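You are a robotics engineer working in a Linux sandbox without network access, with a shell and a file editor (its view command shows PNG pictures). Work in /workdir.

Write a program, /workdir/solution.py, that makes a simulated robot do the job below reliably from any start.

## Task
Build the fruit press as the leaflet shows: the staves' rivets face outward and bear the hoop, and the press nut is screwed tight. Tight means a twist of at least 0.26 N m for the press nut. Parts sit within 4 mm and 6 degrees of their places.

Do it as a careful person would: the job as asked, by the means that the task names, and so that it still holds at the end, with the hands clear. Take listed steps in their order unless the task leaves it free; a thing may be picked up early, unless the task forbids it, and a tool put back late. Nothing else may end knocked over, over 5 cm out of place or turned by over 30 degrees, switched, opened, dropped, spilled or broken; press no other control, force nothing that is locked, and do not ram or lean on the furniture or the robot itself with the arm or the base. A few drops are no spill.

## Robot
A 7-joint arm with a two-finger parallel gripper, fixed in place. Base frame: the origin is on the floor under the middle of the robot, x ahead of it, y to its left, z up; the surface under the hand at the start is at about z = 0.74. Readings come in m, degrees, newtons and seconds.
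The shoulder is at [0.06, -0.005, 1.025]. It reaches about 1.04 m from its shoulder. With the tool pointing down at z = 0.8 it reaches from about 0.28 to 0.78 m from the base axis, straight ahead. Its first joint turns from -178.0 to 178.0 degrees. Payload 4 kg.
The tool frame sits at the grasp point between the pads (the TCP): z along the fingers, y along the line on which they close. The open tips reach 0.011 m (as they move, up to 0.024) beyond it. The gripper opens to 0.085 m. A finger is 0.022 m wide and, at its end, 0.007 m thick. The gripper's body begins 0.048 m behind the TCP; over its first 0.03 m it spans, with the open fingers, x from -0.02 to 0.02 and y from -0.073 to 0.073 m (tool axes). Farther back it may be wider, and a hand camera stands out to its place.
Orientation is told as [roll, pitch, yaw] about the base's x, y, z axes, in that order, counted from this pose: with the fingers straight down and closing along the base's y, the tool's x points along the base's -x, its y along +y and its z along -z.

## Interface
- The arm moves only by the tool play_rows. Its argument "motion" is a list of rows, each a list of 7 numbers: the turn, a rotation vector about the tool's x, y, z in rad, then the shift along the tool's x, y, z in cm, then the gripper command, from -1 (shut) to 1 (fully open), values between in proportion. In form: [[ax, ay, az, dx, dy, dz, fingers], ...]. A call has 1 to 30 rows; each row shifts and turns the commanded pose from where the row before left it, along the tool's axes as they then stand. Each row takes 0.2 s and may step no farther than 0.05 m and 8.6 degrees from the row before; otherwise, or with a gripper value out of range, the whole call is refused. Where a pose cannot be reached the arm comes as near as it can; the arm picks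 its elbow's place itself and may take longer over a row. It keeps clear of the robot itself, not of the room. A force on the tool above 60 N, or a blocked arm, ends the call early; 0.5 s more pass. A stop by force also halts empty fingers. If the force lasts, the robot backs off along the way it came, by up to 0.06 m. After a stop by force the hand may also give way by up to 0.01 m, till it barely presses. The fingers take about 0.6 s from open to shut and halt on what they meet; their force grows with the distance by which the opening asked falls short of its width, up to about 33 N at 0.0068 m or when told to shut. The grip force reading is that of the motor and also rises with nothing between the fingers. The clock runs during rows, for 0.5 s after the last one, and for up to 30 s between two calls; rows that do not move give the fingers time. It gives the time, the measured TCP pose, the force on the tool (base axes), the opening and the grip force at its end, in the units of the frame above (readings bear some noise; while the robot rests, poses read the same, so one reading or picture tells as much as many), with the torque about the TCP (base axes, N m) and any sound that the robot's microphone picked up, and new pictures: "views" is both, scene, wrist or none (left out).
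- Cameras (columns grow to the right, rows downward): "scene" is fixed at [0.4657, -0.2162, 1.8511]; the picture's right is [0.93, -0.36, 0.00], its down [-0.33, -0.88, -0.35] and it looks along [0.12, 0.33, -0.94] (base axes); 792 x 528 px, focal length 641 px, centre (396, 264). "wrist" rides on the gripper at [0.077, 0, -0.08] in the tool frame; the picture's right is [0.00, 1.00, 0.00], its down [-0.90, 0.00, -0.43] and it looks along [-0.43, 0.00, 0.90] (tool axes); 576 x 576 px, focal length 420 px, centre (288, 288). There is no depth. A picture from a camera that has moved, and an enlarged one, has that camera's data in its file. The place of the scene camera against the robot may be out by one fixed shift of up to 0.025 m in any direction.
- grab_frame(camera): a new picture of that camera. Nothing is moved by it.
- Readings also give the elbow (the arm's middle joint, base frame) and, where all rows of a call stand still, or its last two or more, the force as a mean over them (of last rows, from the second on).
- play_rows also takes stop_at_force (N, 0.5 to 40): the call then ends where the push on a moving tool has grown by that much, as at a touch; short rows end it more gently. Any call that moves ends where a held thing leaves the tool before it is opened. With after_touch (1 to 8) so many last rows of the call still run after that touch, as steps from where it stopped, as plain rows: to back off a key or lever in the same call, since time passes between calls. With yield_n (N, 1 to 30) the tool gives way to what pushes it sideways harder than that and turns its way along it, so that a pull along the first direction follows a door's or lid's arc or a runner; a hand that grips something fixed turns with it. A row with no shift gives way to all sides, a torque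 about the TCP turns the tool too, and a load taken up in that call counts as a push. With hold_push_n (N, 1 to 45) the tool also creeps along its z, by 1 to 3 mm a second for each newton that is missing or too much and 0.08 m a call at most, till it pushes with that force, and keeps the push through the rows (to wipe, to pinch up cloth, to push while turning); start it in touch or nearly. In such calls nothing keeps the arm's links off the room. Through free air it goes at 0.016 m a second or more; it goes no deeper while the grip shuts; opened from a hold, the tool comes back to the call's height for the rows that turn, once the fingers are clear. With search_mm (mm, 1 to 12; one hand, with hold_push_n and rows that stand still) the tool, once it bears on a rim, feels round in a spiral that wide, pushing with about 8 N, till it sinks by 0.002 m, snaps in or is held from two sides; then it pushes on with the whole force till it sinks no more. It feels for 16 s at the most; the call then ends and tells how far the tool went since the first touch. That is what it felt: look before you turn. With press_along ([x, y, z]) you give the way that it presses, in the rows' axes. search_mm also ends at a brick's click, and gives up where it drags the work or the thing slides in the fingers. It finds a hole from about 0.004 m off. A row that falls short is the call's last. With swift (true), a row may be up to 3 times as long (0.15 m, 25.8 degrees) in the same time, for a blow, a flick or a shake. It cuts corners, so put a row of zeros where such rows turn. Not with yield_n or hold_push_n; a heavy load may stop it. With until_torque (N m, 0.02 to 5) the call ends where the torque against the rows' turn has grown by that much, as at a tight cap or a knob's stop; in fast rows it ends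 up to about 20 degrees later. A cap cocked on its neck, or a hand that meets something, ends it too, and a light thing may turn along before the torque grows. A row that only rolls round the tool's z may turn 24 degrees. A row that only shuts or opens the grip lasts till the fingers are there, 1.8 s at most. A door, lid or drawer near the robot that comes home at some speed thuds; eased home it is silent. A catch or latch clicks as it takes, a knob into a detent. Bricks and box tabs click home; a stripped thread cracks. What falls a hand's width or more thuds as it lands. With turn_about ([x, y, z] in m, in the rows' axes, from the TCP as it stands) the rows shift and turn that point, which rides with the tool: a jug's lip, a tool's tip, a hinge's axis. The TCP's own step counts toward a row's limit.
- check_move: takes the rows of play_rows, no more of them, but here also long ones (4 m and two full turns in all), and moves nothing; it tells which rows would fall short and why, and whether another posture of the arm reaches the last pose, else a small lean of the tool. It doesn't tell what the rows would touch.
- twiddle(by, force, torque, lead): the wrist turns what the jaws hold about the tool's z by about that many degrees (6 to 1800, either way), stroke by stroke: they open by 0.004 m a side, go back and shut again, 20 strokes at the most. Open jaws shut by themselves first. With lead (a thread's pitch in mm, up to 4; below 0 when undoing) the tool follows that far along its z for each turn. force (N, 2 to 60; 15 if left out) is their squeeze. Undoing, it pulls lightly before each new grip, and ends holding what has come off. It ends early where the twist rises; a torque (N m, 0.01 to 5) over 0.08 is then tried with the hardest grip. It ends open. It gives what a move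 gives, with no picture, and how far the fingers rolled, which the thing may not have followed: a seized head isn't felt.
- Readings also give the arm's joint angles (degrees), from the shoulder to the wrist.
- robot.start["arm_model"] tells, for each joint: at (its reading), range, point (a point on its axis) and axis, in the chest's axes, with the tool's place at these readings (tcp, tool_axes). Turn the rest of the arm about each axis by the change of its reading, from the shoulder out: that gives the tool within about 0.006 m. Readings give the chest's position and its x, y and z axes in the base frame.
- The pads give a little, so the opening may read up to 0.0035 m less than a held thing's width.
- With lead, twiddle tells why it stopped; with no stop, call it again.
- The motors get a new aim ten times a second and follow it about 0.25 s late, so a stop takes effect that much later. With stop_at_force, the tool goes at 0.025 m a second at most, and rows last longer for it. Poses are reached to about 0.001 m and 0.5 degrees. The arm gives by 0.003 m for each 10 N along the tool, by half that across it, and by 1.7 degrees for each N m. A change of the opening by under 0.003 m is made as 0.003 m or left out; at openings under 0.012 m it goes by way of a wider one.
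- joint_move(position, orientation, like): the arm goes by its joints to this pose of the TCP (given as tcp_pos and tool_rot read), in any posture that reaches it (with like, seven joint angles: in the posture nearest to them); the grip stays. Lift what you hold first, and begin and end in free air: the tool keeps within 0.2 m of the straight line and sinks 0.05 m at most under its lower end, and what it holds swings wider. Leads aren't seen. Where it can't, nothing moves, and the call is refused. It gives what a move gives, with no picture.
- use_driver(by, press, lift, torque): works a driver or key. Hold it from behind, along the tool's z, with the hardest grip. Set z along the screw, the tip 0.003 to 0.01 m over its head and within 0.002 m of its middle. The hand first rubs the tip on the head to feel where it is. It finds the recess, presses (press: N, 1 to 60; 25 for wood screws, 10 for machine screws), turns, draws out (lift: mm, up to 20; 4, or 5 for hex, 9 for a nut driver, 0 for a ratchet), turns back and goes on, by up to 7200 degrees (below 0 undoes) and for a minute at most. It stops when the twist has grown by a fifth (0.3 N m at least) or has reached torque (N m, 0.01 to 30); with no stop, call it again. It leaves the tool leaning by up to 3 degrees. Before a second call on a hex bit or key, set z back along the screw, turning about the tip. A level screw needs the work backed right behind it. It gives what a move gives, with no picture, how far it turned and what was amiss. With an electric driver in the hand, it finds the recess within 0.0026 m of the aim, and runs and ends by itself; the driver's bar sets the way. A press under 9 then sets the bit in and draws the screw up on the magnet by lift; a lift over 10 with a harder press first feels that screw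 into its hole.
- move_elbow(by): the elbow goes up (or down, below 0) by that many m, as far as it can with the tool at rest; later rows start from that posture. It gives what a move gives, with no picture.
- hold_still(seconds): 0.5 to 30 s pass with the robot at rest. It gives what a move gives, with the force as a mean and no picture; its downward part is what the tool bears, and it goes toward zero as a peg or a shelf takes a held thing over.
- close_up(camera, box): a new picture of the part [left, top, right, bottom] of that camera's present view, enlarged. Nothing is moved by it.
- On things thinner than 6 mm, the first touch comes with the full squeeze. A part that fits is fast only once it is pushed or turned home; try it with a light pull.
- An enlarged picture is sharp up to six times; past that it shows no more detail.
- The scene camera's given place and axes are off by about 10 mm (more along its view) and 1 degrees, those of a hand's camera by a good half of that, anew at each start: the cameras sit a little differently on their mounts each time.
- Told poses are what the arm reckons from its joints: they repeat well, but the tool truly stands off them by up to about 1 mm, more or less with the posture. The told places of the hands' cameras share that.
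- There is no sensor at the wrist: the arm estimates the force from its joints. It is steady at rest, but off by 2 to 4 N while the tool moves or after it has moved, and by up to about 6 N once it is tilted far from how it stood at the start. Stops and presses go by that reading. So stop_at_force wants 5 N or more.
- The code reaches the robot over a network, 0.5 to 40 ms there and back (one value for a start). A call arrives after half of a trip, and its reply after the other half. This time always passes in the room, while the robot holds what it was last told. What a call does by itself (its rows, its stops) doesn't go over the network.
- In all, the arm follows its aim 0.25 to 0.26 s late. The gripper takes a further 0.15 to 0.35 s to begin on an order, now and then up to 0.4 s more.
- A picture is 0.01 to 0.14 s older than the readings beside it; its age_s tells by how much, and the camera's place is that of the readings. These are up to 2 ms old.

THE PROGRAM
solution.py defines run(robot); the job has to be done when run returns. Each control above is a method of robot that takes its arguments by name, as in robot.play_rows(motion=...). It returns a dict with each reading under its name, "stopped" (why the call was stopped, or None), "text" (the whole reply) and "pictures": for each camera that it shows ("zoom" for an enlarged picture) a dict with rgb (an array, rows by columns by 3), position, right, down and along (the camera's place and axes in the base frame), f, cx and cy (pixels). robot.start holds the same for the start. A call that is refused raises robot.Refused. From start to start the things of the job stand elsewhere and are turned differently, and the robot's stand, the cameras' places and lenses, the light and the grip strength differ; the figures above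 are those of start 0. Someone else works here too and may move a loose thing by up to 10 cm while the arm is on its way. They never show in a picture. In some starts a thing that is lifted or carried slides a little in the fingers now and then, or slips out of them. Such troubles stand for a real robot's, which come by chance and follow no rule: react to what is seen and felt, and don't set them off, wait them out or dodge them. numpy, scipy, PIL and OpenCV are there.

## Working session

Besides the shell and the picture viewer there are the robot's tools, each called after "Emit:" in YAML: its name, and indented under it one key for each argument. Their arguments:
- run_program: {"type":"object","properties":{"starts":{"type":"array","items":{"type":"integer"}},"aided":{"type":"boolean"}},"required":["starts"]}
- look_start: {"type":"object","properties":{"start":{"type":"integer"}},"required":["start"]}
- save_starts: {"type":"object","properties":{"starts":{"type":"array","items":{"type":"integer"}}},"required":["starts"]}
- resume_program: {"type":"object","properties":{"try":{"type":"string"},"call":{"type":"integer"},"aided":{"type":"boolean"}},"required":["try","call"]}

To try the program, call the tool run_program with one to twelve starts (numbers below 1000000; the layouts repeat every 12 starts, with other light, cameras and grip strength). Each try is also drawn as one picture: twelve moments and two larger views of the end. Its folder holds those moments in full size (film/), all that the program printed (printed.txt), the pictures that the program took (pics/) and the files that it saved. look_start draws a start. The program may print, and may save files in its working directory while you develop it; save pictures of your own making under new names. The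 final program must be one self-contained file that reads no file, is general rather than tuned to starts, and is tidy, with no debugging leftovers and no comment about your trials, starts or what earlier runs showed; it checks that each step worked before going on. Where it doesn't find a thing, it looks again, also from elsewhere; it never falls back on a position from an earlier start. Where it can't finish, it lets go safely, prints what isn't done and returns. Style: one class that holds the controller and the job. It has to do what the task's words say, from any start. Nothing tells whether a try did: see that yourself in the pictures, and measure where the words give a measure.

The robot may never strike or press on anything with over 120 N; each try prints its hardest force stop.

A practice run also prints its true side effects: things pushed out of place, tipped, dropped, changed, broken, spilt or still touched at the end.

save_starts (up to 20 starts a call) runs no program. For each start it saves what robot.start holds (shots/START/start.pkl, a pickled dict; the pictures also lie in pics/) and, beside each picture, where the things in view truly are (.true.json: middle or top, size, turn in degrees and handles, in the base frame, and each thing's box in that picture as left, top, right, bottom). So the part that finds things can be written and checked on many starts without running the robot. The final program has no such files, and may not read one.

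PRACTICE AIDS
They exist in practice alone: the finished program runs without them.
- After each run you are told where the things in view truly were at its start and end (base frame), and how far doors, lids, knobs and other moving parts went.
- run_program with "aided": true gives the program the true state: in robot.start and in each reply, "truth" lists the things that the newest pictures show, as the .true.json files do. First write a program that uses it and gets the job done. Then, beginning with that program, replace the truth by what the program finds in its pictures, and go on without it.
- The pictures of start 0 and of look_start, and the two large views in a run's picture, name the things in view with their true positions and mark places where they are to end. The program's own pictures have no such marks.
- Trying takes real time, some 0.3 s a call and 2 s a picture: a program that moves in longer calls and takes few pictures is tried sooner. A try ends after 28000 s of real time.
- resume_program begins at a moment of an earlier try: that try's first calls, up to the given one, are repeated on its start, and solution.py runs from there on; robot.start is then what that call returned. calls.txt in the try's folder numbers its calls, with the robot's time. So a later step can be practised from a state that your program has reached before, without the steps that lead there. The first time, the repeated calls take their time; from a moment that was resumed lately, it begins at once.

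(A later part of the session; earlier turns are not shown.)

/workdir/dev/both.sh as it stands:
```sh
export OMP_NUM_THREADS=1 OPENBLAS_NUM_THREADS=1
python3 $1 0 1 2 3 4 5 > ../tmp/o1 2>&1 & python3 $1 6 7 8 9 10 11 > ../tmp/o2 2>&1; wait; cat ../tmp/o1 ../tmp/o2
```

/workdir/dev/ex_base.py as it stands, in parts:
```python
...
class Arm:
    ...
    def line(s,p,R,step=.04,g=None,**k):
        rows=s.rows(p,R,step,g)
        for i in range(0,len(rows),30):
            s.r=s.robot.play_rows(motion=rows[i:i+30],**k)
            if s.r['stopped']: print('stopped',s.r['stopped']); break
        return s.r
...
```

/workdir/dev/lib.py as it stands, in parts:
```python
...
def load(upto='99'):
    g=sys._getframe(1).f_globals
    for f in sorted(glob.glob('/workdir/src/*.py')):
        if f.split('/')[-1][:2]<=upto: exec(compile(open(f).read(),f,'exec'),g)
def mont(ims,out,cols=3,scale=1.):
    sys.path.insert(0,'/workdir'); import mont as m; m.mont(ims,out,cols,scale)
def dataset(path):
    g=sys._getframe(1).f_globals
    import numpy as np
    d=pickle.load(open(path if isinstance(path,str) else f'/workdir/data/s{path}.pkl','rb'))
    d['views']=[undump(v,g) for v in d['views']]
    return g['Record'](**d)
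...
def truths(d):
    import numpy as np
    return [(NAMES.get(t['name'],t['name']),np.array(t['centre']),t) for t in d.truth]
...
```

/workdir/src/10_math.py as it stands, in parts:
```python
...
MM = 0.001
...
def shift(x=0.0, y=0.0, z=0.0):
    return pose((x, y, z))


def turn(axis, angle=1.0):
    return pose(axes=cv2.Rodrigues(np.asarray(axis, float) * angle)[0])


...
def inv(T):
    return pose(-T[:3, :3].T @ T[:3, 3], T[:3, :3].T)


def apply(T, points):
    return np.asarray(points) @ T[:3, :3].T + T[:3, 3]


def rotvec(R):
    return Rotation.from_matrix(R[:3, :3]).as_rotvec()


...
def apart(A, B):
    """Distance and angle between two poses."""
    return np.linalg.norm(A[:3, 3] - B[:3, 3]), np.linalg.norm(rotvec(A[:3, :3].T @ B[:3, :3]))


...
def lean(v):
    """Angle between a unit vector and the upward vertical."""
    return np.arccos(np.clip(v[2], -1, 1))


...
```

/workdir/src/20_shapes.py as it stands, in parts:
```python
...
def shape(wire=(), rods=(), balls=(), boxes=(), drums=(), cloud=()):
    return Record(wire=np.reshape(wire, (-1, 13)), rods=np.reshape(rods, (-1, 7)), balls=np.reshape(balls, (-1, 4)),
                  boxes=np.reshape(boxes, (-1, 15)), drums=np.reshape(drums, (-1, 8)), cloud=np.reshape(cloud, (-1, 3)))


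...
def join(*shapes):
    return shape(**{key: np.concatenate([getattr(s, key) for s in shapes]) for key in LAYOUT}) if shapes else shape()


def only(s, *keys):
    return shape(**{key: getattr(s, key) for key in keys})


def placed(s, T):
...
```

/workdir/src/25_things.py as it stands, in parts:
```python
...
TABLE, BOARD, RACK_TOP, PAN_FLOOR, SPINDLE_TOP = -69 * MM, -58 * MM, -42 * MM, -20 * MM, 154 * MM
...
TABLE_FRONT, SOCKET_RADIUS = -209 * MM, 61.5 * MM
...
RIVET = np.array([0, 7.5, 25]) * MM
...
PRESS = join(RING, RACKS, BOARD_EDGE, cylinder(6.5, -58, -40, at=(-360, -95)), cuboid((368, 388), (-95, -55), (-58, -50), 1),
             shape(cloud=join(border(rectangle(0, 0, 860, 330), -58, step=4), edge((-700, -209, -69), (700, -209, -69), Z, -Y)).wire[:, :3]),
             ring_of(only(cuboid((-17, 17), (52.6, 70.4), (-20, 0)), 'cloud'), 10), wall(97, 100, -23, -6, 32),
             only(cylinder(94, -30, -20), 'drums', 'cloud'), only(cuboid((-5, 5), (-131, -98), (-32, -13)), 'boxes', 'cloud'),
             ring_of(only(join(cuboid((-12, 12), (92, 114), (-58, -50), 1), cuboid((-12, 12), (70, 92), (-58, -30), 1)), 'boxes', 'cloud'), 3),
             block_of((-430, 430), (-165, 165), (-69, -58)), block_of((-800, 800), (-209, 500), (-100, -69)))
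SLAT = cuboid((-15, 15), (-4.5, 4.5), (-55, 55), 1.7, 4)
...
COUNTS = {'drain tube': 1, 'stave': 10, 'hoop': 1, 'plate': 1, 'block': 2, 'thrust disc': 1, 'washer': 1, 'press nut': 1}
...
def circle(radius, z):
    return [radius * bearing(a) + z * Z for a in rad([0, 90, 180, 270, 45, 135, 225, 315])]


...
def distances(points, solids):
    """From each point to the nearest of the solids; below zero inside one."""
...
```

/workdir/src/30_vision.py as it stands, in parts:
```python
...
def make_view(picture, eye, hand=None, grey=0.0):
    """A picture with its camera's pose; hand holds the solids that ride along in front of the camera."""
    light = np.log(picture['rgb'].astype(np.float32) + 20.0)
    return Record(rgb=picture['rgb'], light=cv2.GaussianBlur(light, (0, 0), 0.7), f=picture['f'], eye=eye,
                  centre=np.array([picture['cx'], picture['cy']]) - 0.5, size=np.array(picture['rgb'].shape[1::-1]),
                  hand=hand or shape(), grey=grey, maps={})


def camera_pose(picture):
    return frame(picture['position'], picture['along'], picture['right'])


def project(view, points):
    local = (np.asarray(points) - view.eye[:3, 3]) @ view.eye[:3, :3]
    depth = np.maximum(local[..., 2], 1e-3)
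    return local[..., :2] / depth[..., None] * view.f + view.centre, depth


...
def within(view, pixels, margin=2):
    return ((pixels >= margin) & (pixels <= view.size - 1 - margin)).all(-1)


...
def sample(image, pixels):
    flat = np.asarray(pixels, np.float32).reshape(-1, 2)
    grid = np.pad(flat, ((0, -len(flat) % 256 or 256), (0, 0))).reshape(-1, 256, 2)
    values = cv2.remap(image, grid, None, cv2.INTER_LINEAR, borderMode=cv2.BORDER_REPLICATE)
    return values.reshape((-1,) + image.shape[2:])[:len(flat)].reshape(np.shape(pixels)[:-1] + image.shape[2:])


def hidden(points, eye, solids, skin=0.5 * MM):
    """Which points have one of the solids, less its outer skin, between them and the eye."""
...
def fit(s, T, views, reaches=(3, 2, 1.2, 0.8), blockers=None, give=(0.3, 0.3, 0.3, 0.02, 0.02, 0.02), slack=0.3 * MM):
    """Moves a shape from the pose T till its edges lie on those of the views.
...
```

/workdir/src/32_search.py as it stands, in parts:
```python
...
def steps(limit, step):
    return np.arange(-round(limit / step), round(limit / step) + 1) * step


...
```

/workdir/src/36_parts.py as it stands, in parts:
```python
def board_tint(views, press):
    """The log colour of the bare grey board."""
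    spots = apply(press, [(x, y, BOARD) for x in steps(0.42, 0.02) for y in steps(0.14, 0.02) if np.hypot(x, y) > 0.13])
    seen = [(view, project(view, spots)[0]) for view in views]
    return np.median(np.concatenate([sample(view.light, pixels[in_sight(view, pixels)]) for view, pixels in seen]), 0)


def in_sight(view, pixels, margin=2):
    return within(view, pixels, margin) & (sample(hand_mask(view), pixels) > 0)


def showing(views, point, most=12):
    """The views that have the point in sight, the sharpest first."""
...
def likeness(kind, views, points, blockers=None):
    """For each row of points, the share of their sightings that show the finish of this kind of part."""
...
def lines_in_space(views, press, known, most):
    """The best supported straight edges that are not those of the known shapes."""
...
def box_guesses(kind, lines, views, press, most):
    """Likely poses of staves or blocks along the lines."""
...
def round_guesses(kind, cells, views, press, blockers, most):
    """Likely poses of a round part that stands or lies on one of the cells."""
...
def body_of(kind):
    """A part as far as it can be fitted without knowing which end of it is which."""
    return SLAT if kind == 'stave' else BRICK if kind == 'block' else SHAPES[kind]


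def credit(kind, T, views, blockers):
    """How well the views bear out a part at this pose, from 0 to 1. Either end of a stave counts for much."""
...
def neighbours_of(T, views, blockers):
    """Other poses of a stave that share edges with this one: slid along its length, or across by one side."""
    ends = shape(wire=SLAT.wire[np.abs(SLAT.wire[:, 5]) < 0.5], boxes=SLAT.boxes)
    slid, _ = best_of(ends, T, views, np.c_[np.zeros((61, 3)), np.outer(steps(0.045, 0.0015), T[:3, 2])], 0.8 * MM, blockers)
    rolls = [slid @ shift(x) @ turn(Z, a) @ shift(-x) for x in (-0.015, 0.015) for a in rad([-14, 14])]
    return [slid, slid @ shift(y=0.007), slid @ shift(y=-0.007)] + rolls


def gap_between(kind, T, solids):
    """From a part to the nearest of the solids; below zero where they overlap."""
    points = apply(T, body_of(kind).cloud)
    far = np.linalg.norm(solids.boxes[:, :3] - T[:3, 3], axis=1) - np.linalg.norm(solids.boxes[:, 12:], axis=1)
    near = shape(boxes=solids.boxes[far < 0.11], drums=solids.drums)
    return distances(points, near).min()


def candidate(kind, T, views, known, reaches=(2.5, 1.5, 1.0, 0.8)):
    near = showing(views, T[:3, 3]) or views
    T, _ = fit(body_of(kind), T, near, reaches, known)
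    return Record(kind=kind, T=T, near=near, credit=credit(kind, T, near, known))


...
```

View /workdir/tmp/a.png

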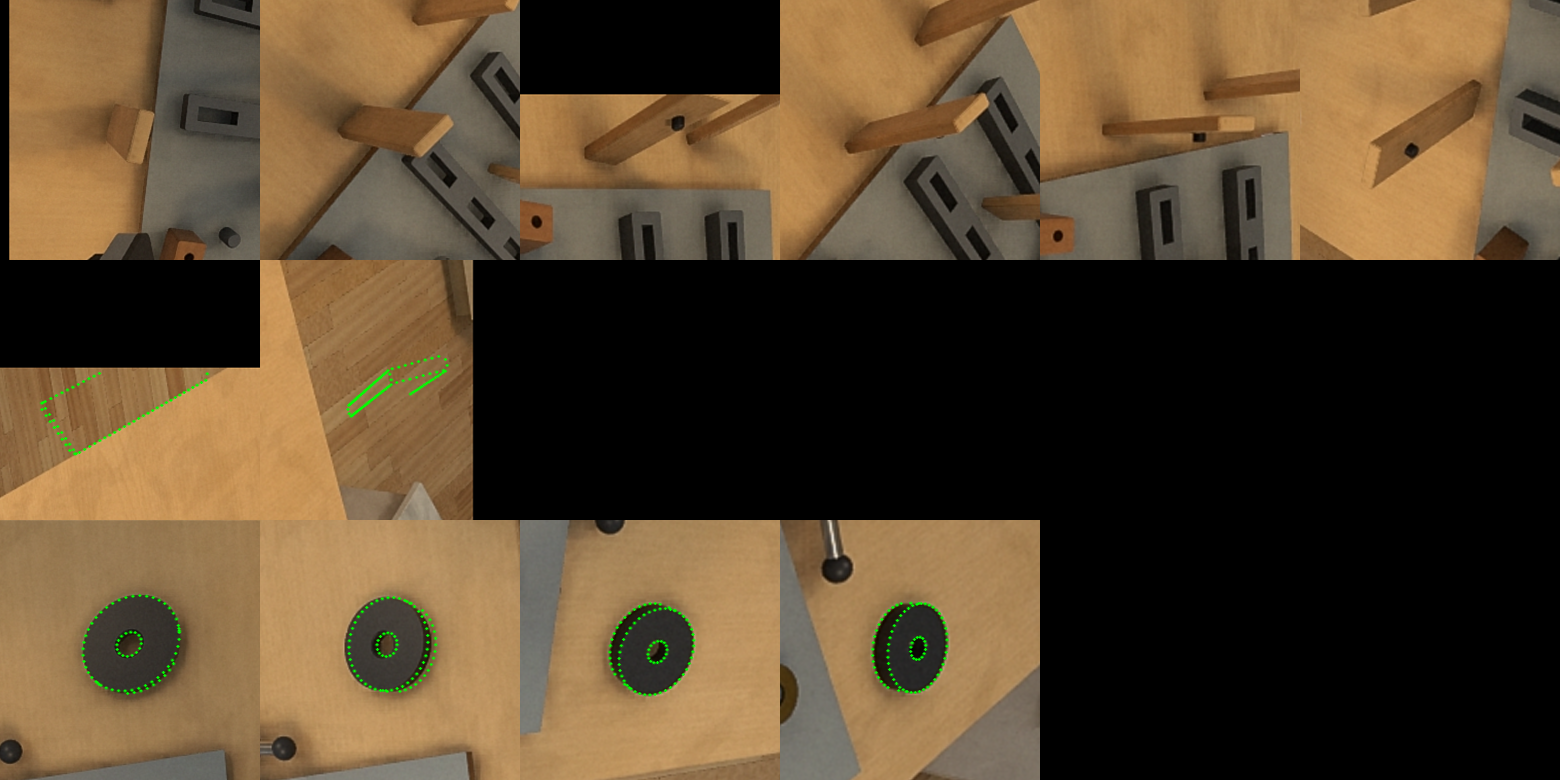

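```bash
cd /workdir/dev; cat > d8.py <<'E'
from lib import *
load('50')
for s in map(int,sys.argv[1:]):
    d=dataset(s);F=[Record(**p) for p in pickle.load(open(f'/workdir/data/f{s}.pkl','rb'))]
    S=join(placed(PRESS,d.press),*[placed(body_of(p.kind),p.T) for p in F]);out=[]
    for v in d.views:
        c=v.eye[:3,3]+v.eye[:3,2]*.4
        S0=placed(S,shift(*-c))
        T,f=fit(S0,shift(*c),[v],(3,2,1.5,1,.8),give=(.01,)*3+(.005,)*3,slack=1e-6)
        e=(T[:3,3]-c)@v.eye[:3,:3]*1000
        out.append(f'{e[0]:.1f},{e[1]:.1f},{e[2]:.1f}|{np.degrees(np.linalg.norm(rotvec(T))):.2f}|{f:.2f}')
    print(s,'  '.join(out))
E
python3 d8.py 0 3 4; grep -n "grab_frame\|close_up" ../runs/007_start0/calls.txt | head -3; sed -n 20,30p ../runs/007_start0/calls.txt
```

```text
0 1.1,0.1,-0.6|0.48|0.78  -0.2,-0.3,-0.1|0.22|0.77  -0.1,0.2,0.7|0.09|0.83  0.2,-0.1,-0.4|0.22|0.72  -0.2,0.3,-0.4|0.15|0.78  -0.1,0.0,-0.1|0.11|0.81  -0.3,-0.3,-0.4|0.15|0.77  0.2,0.3,0.8|0.21|0.74  0.3,-0.3,-0.1|0.07|0.73  -0.4,1.1,-0.6|0.15|0.75  -0.1,-0.2,-0.2|0.12|0.63  0.1,0.1,-0.1|0.19|0.66  -0.2,-0.8,-0.1|0.31|0.71  -0.6,-0.4,0.4|0.29|0.73  -0.3,0.4,-0.1|0.15|0.77  -2.4,0.3,0.6|0.32|0.71  -0.2,-0.0,-0.6|0.23|0.75  0.1,0.5,-0.9|0.27|0.67  -2.0,-0.5,0.4|0.42|0.68  0.1,-0.2,-0.3|0.34|0.67  0.3,-0.5,0.2|0.19|0.70  0.6,1.0,0.1|0.34|0.66  0.1,-0.1,0.2|0.36|0.67
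3 0.1,0.0,-0.6|0.08|0.65  0.1,-0.4,0.2|0.15|0.75  0.0,0.1,0.1|0.06|0.67  -0.1,0.1,-0.2|0.14|0.72  -0.0,0.5,-0.0|0.11|0.69  0.0,0.1,-0.2|0.10|0.70  -0.1,-0.0,0.1|0.11|0.69  0.2,0.4,-0.1|0.46|0.68  -0.1,0.2,0.5|0.11|0.65  -0.1,0.1,0.2|0.07|0.69  -0.1,-0.2,0.1|0.22|0.73  -0.3,-0.2,-0.2|0.11|0.67  -0.2,-0.1,-0.4|0.07|0.64  0.1,0.0,-0.2|0.10|0.67  0.0,0.0,0.2|0.15|0.69  1.4,-0.1,-0.2|0.30|0.68  0.2,0.0,-0.1|0.12|0.62  0.3,0.0,0.2|0.29|0.63  1.0,-0.1,-0.6|0.12|0.69  0.2,0.2,-0.1|0.11|0.62  0.2,0.0,0.2|0.14|0.60  0.2,0.5,-0.0|0.16|0.60  0.3,0.1,-0.3|0.18|0.70
4 0.1,-0.0,-0.4|0.06|0.83  0.2,0.0,0.1|0.06|0.86  0.2,0.2,-0.2|0.06|0.82  -0.1,-0.1,0.5|0.04|0.84  -0.4,-0.1,-0.3|0.04|0.81  0.1,0.1,-0.1|0.04|0.87  0.2,0.0,-0.3|0.05|0.85  0.1,-0.1,-0.2|0.05|0.81  0.1,-0.2,-0.3|0.09|0.83  0.1,0.2,-0.6|0.06|0.75  0.0,0.3,-0.5|0.08|0.74  0.1,0.1,0.1|0.07|0.89  0.3,0.2,0.2|0.06|0.87  -0.1,-0.1,-0.2|0.10|0.77  0.3,-0.1,0.1|0.09|0.81  0.0,0.2,0.5|0.04|0.81  0.2,0.2,0.5|0.08|0.87  -0.1,0.1,0.4|0.10|0.85  0.1,-0.5,0.4|0.08|0.79  -0.4,0.1,-0.0|0.17|0.81  -0.1,-0.2,0.1|0.12|0.83  0.3,0.2,-0.4|0.13|0.79  -0.0,-0.1,0.2|0.09|0.82
2:2 2.2 s grab_frame
4:4 4.5 s grab_frame
5:5 4.5 s close_up
20 20.9 s close_up
21 23.7 s play_rows
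22 23.7 s grab_frame
23 23.8 s close_up
24 28.2 s play_rows
25 28.2 s grab_frame
26 30.3 s play_rows
27 30.3 s grab_frame
28 31.8 s play_rows
29 31.8 s grab_frame
30 35.7 s play_rows
```

```bash
cd /workdir/dev; cat > v6.py <<'E'
from lib import *
load('50')
ims=[]
for s in range(12):
    d=dataset(s);v=make_view(d.scene,camera_pose(d.scene))
    u,w=np.meshgrid(np.arange(-.65,.7,.0025),np.arange(.6,-.25,-.0025))
    P=apply(d.press,np.stack([u,w,0*u+TABLE],-1));px=project(v,P)[0]
    im=sample(v.rgb,px)*within(v,px)[...,None].astype(np.uint8);im=np.ascontiguousarray(im)
    for x in(-.4,-.2,0,.2,.4):cv2.line(im,(int((x+.65)/.0025),0),(int((x+.65)/.0025),10),(0,255,0))
    for y in(.2,.3):cv2.line(im,(0,int((.6-y)/.0025)),(540,int((.6-y)/.0025)),(0,255,0))
    cv2.putText(im,str(s),(5,25),0,.8,(255,255,0),2)
    ims.append(im)
mont(ims,'/workdir/tmp/a.png',3)
E
python3 v6.py
```

```text
(no output)
```

View /workdir/tmp/a.png

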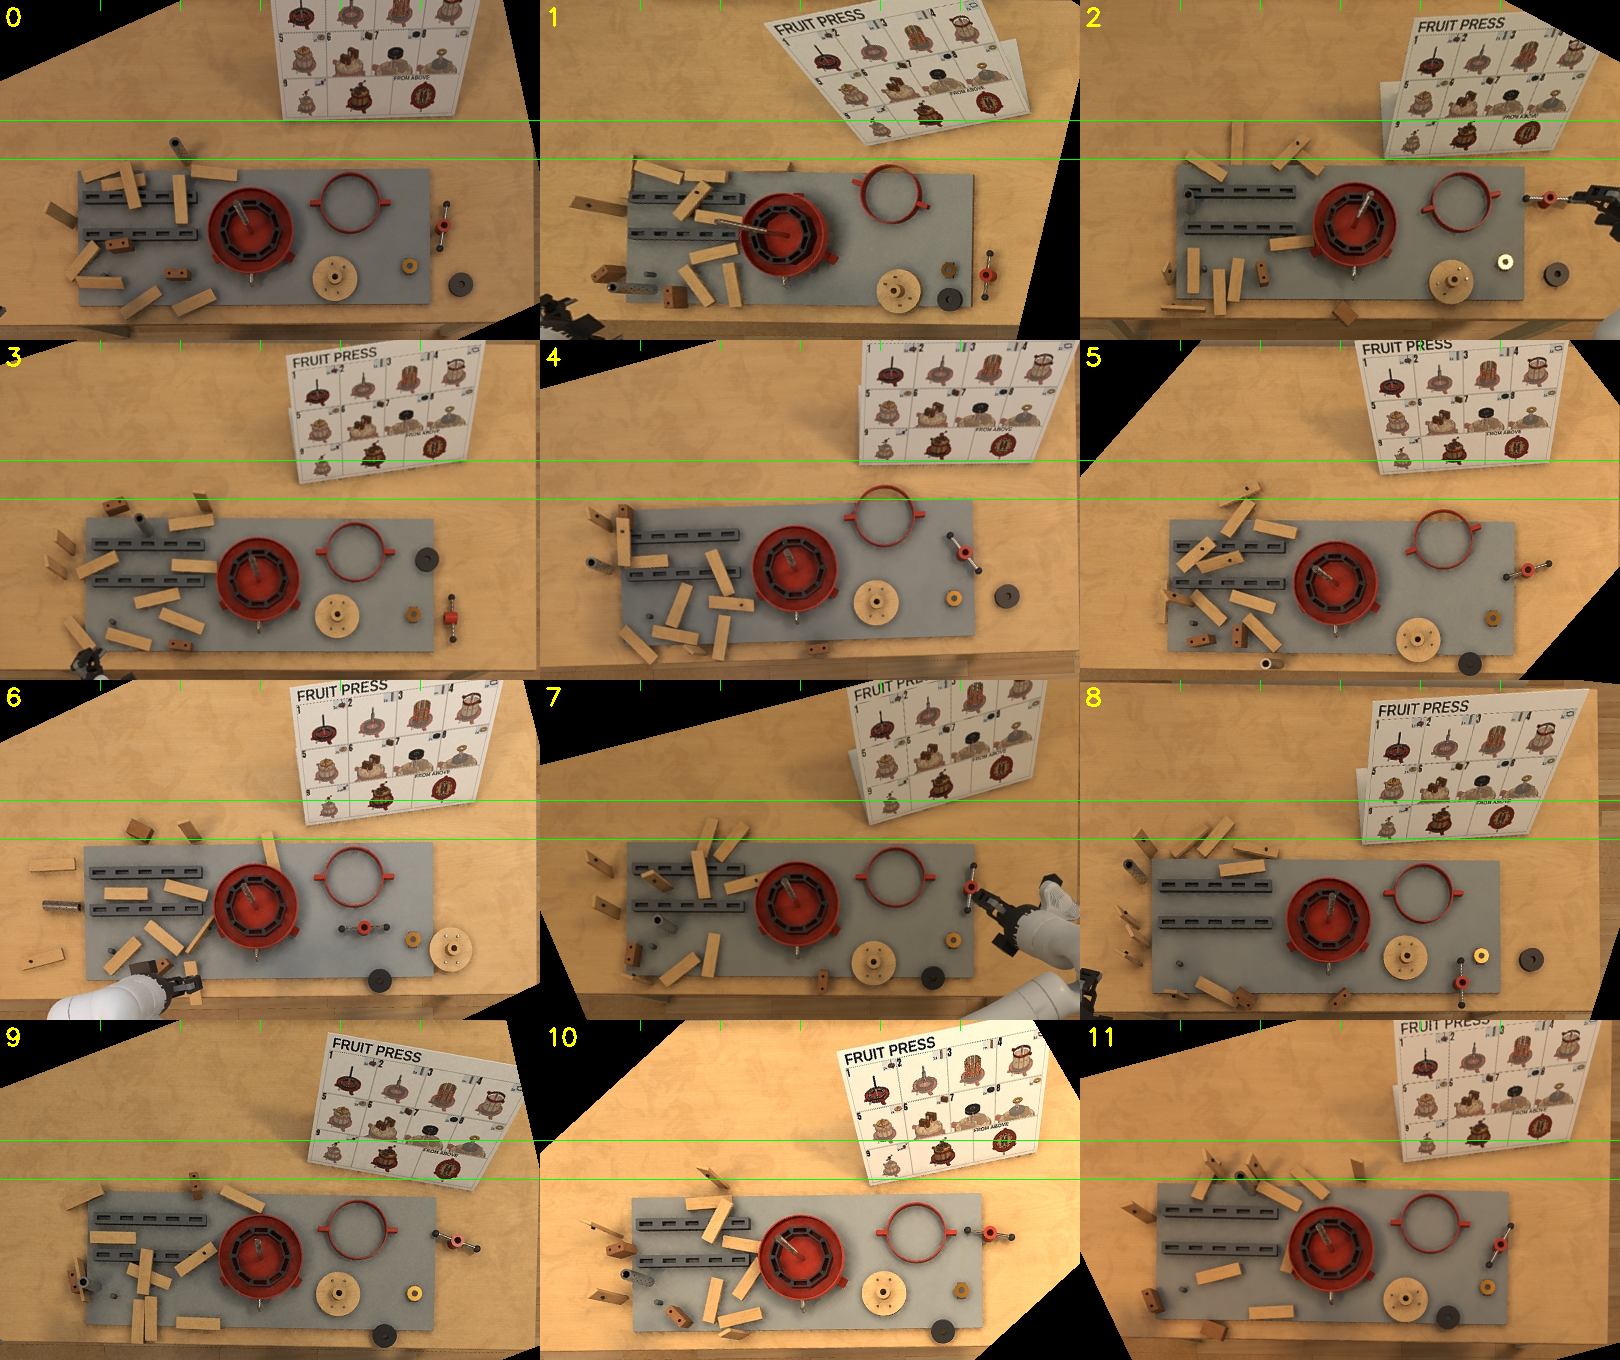

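```bash
cd /workdir && python3 - <<'E'
p='src/36_parts.py';s=open(p).read()
a=s.index("def candidate(")
s=s[:a]+'''def find_rivet(T, views, known):
    """A stave's pose turned so that its rivet is where the views show it, or where it alone can be; and whether that is sure."""
    poses = [T, T @ turn(Z, np.pi), T @ turn(X, np.pi), T @ turn(Y, np.pi)]
    heads = np.array([apply(T, RIVET + MM * Y) for T in poses])
    solids, scores = join(only(known, 'boxes', 'drums'), placed(only(SLAT, 'boxes'), T)), np.zeros(4)
    for view in views:
        pixels = project(view, heads)[0]
        red, green, _ = (sample(view.light, pixels) - view.grey).T
        seen = in_sight(view, pixels) & ~hidden(heads, view.eye[:3, 3], solids, -1.5 * MM)
        scores += seen * np.clip(np.minimum((-0.5 - green) / 0.25, (0.2 - red + green) / 0.1), -1.5, 1)
    gaps = distances(np.array([apply(T, RIVET + 3 * MM * Y) for T in poses]), known)
    scores += 0.4 * (np.abs(gaps) < 1.5 * MM) - np.clip(-gaps / MM - 1.5, 0, 3)
    order = np.argsort(-scores)
    return poses[order[0]], scores[order[0]] > 1.2 + scores[order[1]] and scores[order[0]] > -0.5


def candidate(kind, T, views, known, reaches=(2.5, 1.5, 1.0, 0.8)):
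    """A part fitted to the views from the pose T."""
    near = showing(views, T[:3, 3]) or views
    T, _ = fit(body_of(kind), T, near, reaches, known)
    return Record(kind=kind, T=T, views=near, credit=credit(kind, T, near, known), sure=kind != 'stave', fitted=False)


def detect(views, press, known, wanted, centre, reach):
    """The parts that the views show within reach (along, across the board) of the centre, at most so many of each kind.

    known: the shapes that are not looked for."""
    middle = apply(inv(press), centre)
    cells = apply(press, [(middle[0] + x, middle[1] + y, 0) for x in steps(reach[0], 0.004) for y in steps(reach[1], 0.004)])
    lines = lines_in_space(views, press, known, 260) if wanted.get('stave') or wanted.get('block') else []
    options, found = [], []
    for kind, count in wanted.items():
        if count and kind in ('stave', 'block'):
            guesses = box_guesses(kind, lines, views, press, 24 + 10 * count)
        else:
            guesses = round_guesses(kind, cells, views, press, known, 5) if count else []
        options += [candidate(kind, T, views, known) for T in guesses]

    def worth(o):
        place, gap = apply(inv(press), o.T[:3, 3]), gap_between(o.kind, o.T, known)
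        if (np.abs(place - middle)[:2] > reach).any() or place[1] < TABLE_FRONT or gap < -2.8 * MM or len(o.views) < 2:
            return 0
        return o.credit * (wanted[o.kind] > sum(p.kind == o.kind for p in found)) * np.interp(gap, (3 * MM, 12 * MM), (1, 0.65))

    while options:
        values = [worth(o) for o in options]
        best = options[int(np.argmax(values))]
        options = [o for o, value in zip(options, values) if value and o is not best]
        for _ in range(2 if best.kind == 'stave' else 0):
            best = max([best] + [candidate('stave', T, views, known) for T in neighbours_of(best.T, best.views, known)], key=worth)
        if worth(best) < 0.38:
            break
        found.append(best)
        known = join(known, placed(body_of(best.kind), best.T))
        for o in options:
            if apart(o.T, best.T)[0] < 0.13 and worth(o):
                o.credit = credit(o.kind, o.T, o.views, known)
    for part in found:
        if part.kind == 'stave':
            part.T, part.sure = find_rivet(part.T, part.views, known)
    return found


def backdrop(views, press):
    """Walls round whatever large thing stands on the table behind the board, such as the leaflet."""
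    spots = apply(press, np.stack(np.meshgrid(steps(0.8, 0.01), 0.33 + steps(0.15, 0.01), [TABLE], indexing='ij'), -1)[:, :, 0])
    bare = likeness('stave', views, spots.reshape(-1, 1, 3)).reshape(spots.shape[:2]) > 0.4
    taken = cv2.morphologyEx((~bare).astype(np.uint8), cv2.MORPH_CLOSE, np.ones((3, 3), np.uint8))
    taken = cv2.morphologyEx(taken, cv2.MORPH_OPEN, np.ones((11, 9), np.uint8), borderType=cv2.BORDER_CONSTANT, borderValue=0)
    taken = cv2.dilate(taken, np.ones((3, 3), np.uint8))
    walls = spots[taken > cv2.erode(taken, np.ones((3, 3), np.uint8), borderType=cv2.BORDER_CONSTANT, borderValue=0)]
    return shape(cloud=np.concatenate([walls + z * Z for z in np.arange(0.005, 0.31, 0.015)] + [spots[::2, ::2][taken[::2, ::2] > 0] + 0.3 * Z]))
'''
open(p,'w').write(s)
E
cd dev; cat > d5.py <<'E'
from lib import *
load('50')
for s in map(int,sys.argv[1:]):
    d=dataset(s);W=placed(PRESS,d.press);grey=board_tint(d.views,d.press)
    for v in d.views:v.grey=grey
    t=time.time();F=detect(d.views,d.press,W,COUNTS,apply(d.press,(0,.06,0)),(.62,.28));out=[]
    sc=make_view(d.scene,camera_pose(d.scene));sc.grey=board_tint([sc],d.press);back=backdrop(d.views+[sc],d.press)
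    pickle.dump([{k:v for k,v in vars(p).items() if k!='views'} for p in F],open(f'/workdir/data/f{s}.pkl','wb'));pickle.dump(back.cloud,open(f'/workdir/data/b{s}.pkl','wb'))
    tr=truths(d)
    for p in F:
        c=apply(p.T,(0,.003,0)) if p.kind=='stave' else p.T[:3,3]
        e,th=min([(np.linalg.norm(c-c_),th) for k,c_,th in tr if k==p.kind]+[(1,None)],key=lambda x:x[0])
        if p.kind=='stave':
            dt=np.degrees(lean(p.T[:3,2]))-th['tilt']
            out.append(f'{p.credit:.2f}'+('' if p.sure else '?')+('' if e<.0022 and abs(dt)<2.5 else f'!!{e*1000:.0f}/{dt:.0f}'))
        elif e>.0025 and e!=1: out.append(f'{p.kind[:2]}!!{e*1000:.0f}')
    print(s,f'{time.time()-t:.0f}s',len(F),' '.join(out),flush=True)
E
bash both.sh d5.py; cat > v7.py <<'E'
from lib import *
load('50')
ims=[]
for s in range(12):
    d=dataset(s);v=make_view(d.scene,camera_pose(d.scene))
    u,w=np.meshgrid(np.arange(-.8,.8,.004),np.arange(.5,-.25,-.004))
    P=apply(d.press,np.stack([u,w,0*u+TABLE],-1));px=project(v,P)[0]
    im=sample(v.rgb,px)*within(v,px)[...,None].astype(np.uint8);im=np.ascontiguousarray(im)
    c=apply(inv(d.press),pickle.load(open(f'/workdir/data/b{s}.pkl','rb')))
    for x,y,z in c[c[:,2]<-.06]:cv2.circle(im,(int((x+.8)/.004),int((.5-y)/.004)),1,(0,0,255))
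    ims.append(im)
mont(ims,'/workdir/tmp/a.png',3)
E
python3 v7.py
```

```text
0 46s 18 th!!4 0.63 0.63? 0.62? 0.64 dr!!3 0.60 0.59? wa!!3 0.58!!3/0 0.56?!!6/0 0.55 ho!!3 0.52?!!2/16
1 46s 18 0.74 0.73 0.73 0.71 0.70 0.71 0.67 0.66 0.62? 0.56?
2 40s 18 0.74 0.71 0.71 0.71 0.69 0.64 0.63?!!1/20 0.60 0.62? 0.58
3 40s 18 0.70 0.67 0.63 0.63 0.63 0.63 0.63 0.62 0.56?!!2/26 0.56
4 45s 18 0.78 0.79 0.77 0.76? 0.76 0.75 0.68 0.64 0.61 0.67
5 41s 18 0.79 0.76 0.76 0.74? 0.73 0.71 0.68 0.74 0.65? 0.52
6 43s 18 0.72 0.71 0.70? 0.67 0.66? 0.65 0.62 0.57 0.57 0.52
7 45s 18 0.76 0.75 0.74?!!1/34 0.73 0.73 0.71? 0.68 0.67? 0.62 0.75
8 38s 18 0.75 0.73 0.68 0.69 0.64 0.62 0.60 0.59? 0.69? 0.49
9 40s 18 0.80 0.74 0.79? 0.74?!!0/6 0.71 0.71 0.70? 0.70 0.68? 0.63?
10 43s 18 0.72 0.69 0.68 0.67 0.66 0.66 0.63? 0.63 0.62 0.60
11 38s 18 0.73 0.71 0.66 0.64 0.63 0.63 0.61 0.54 0.52 0.63
```

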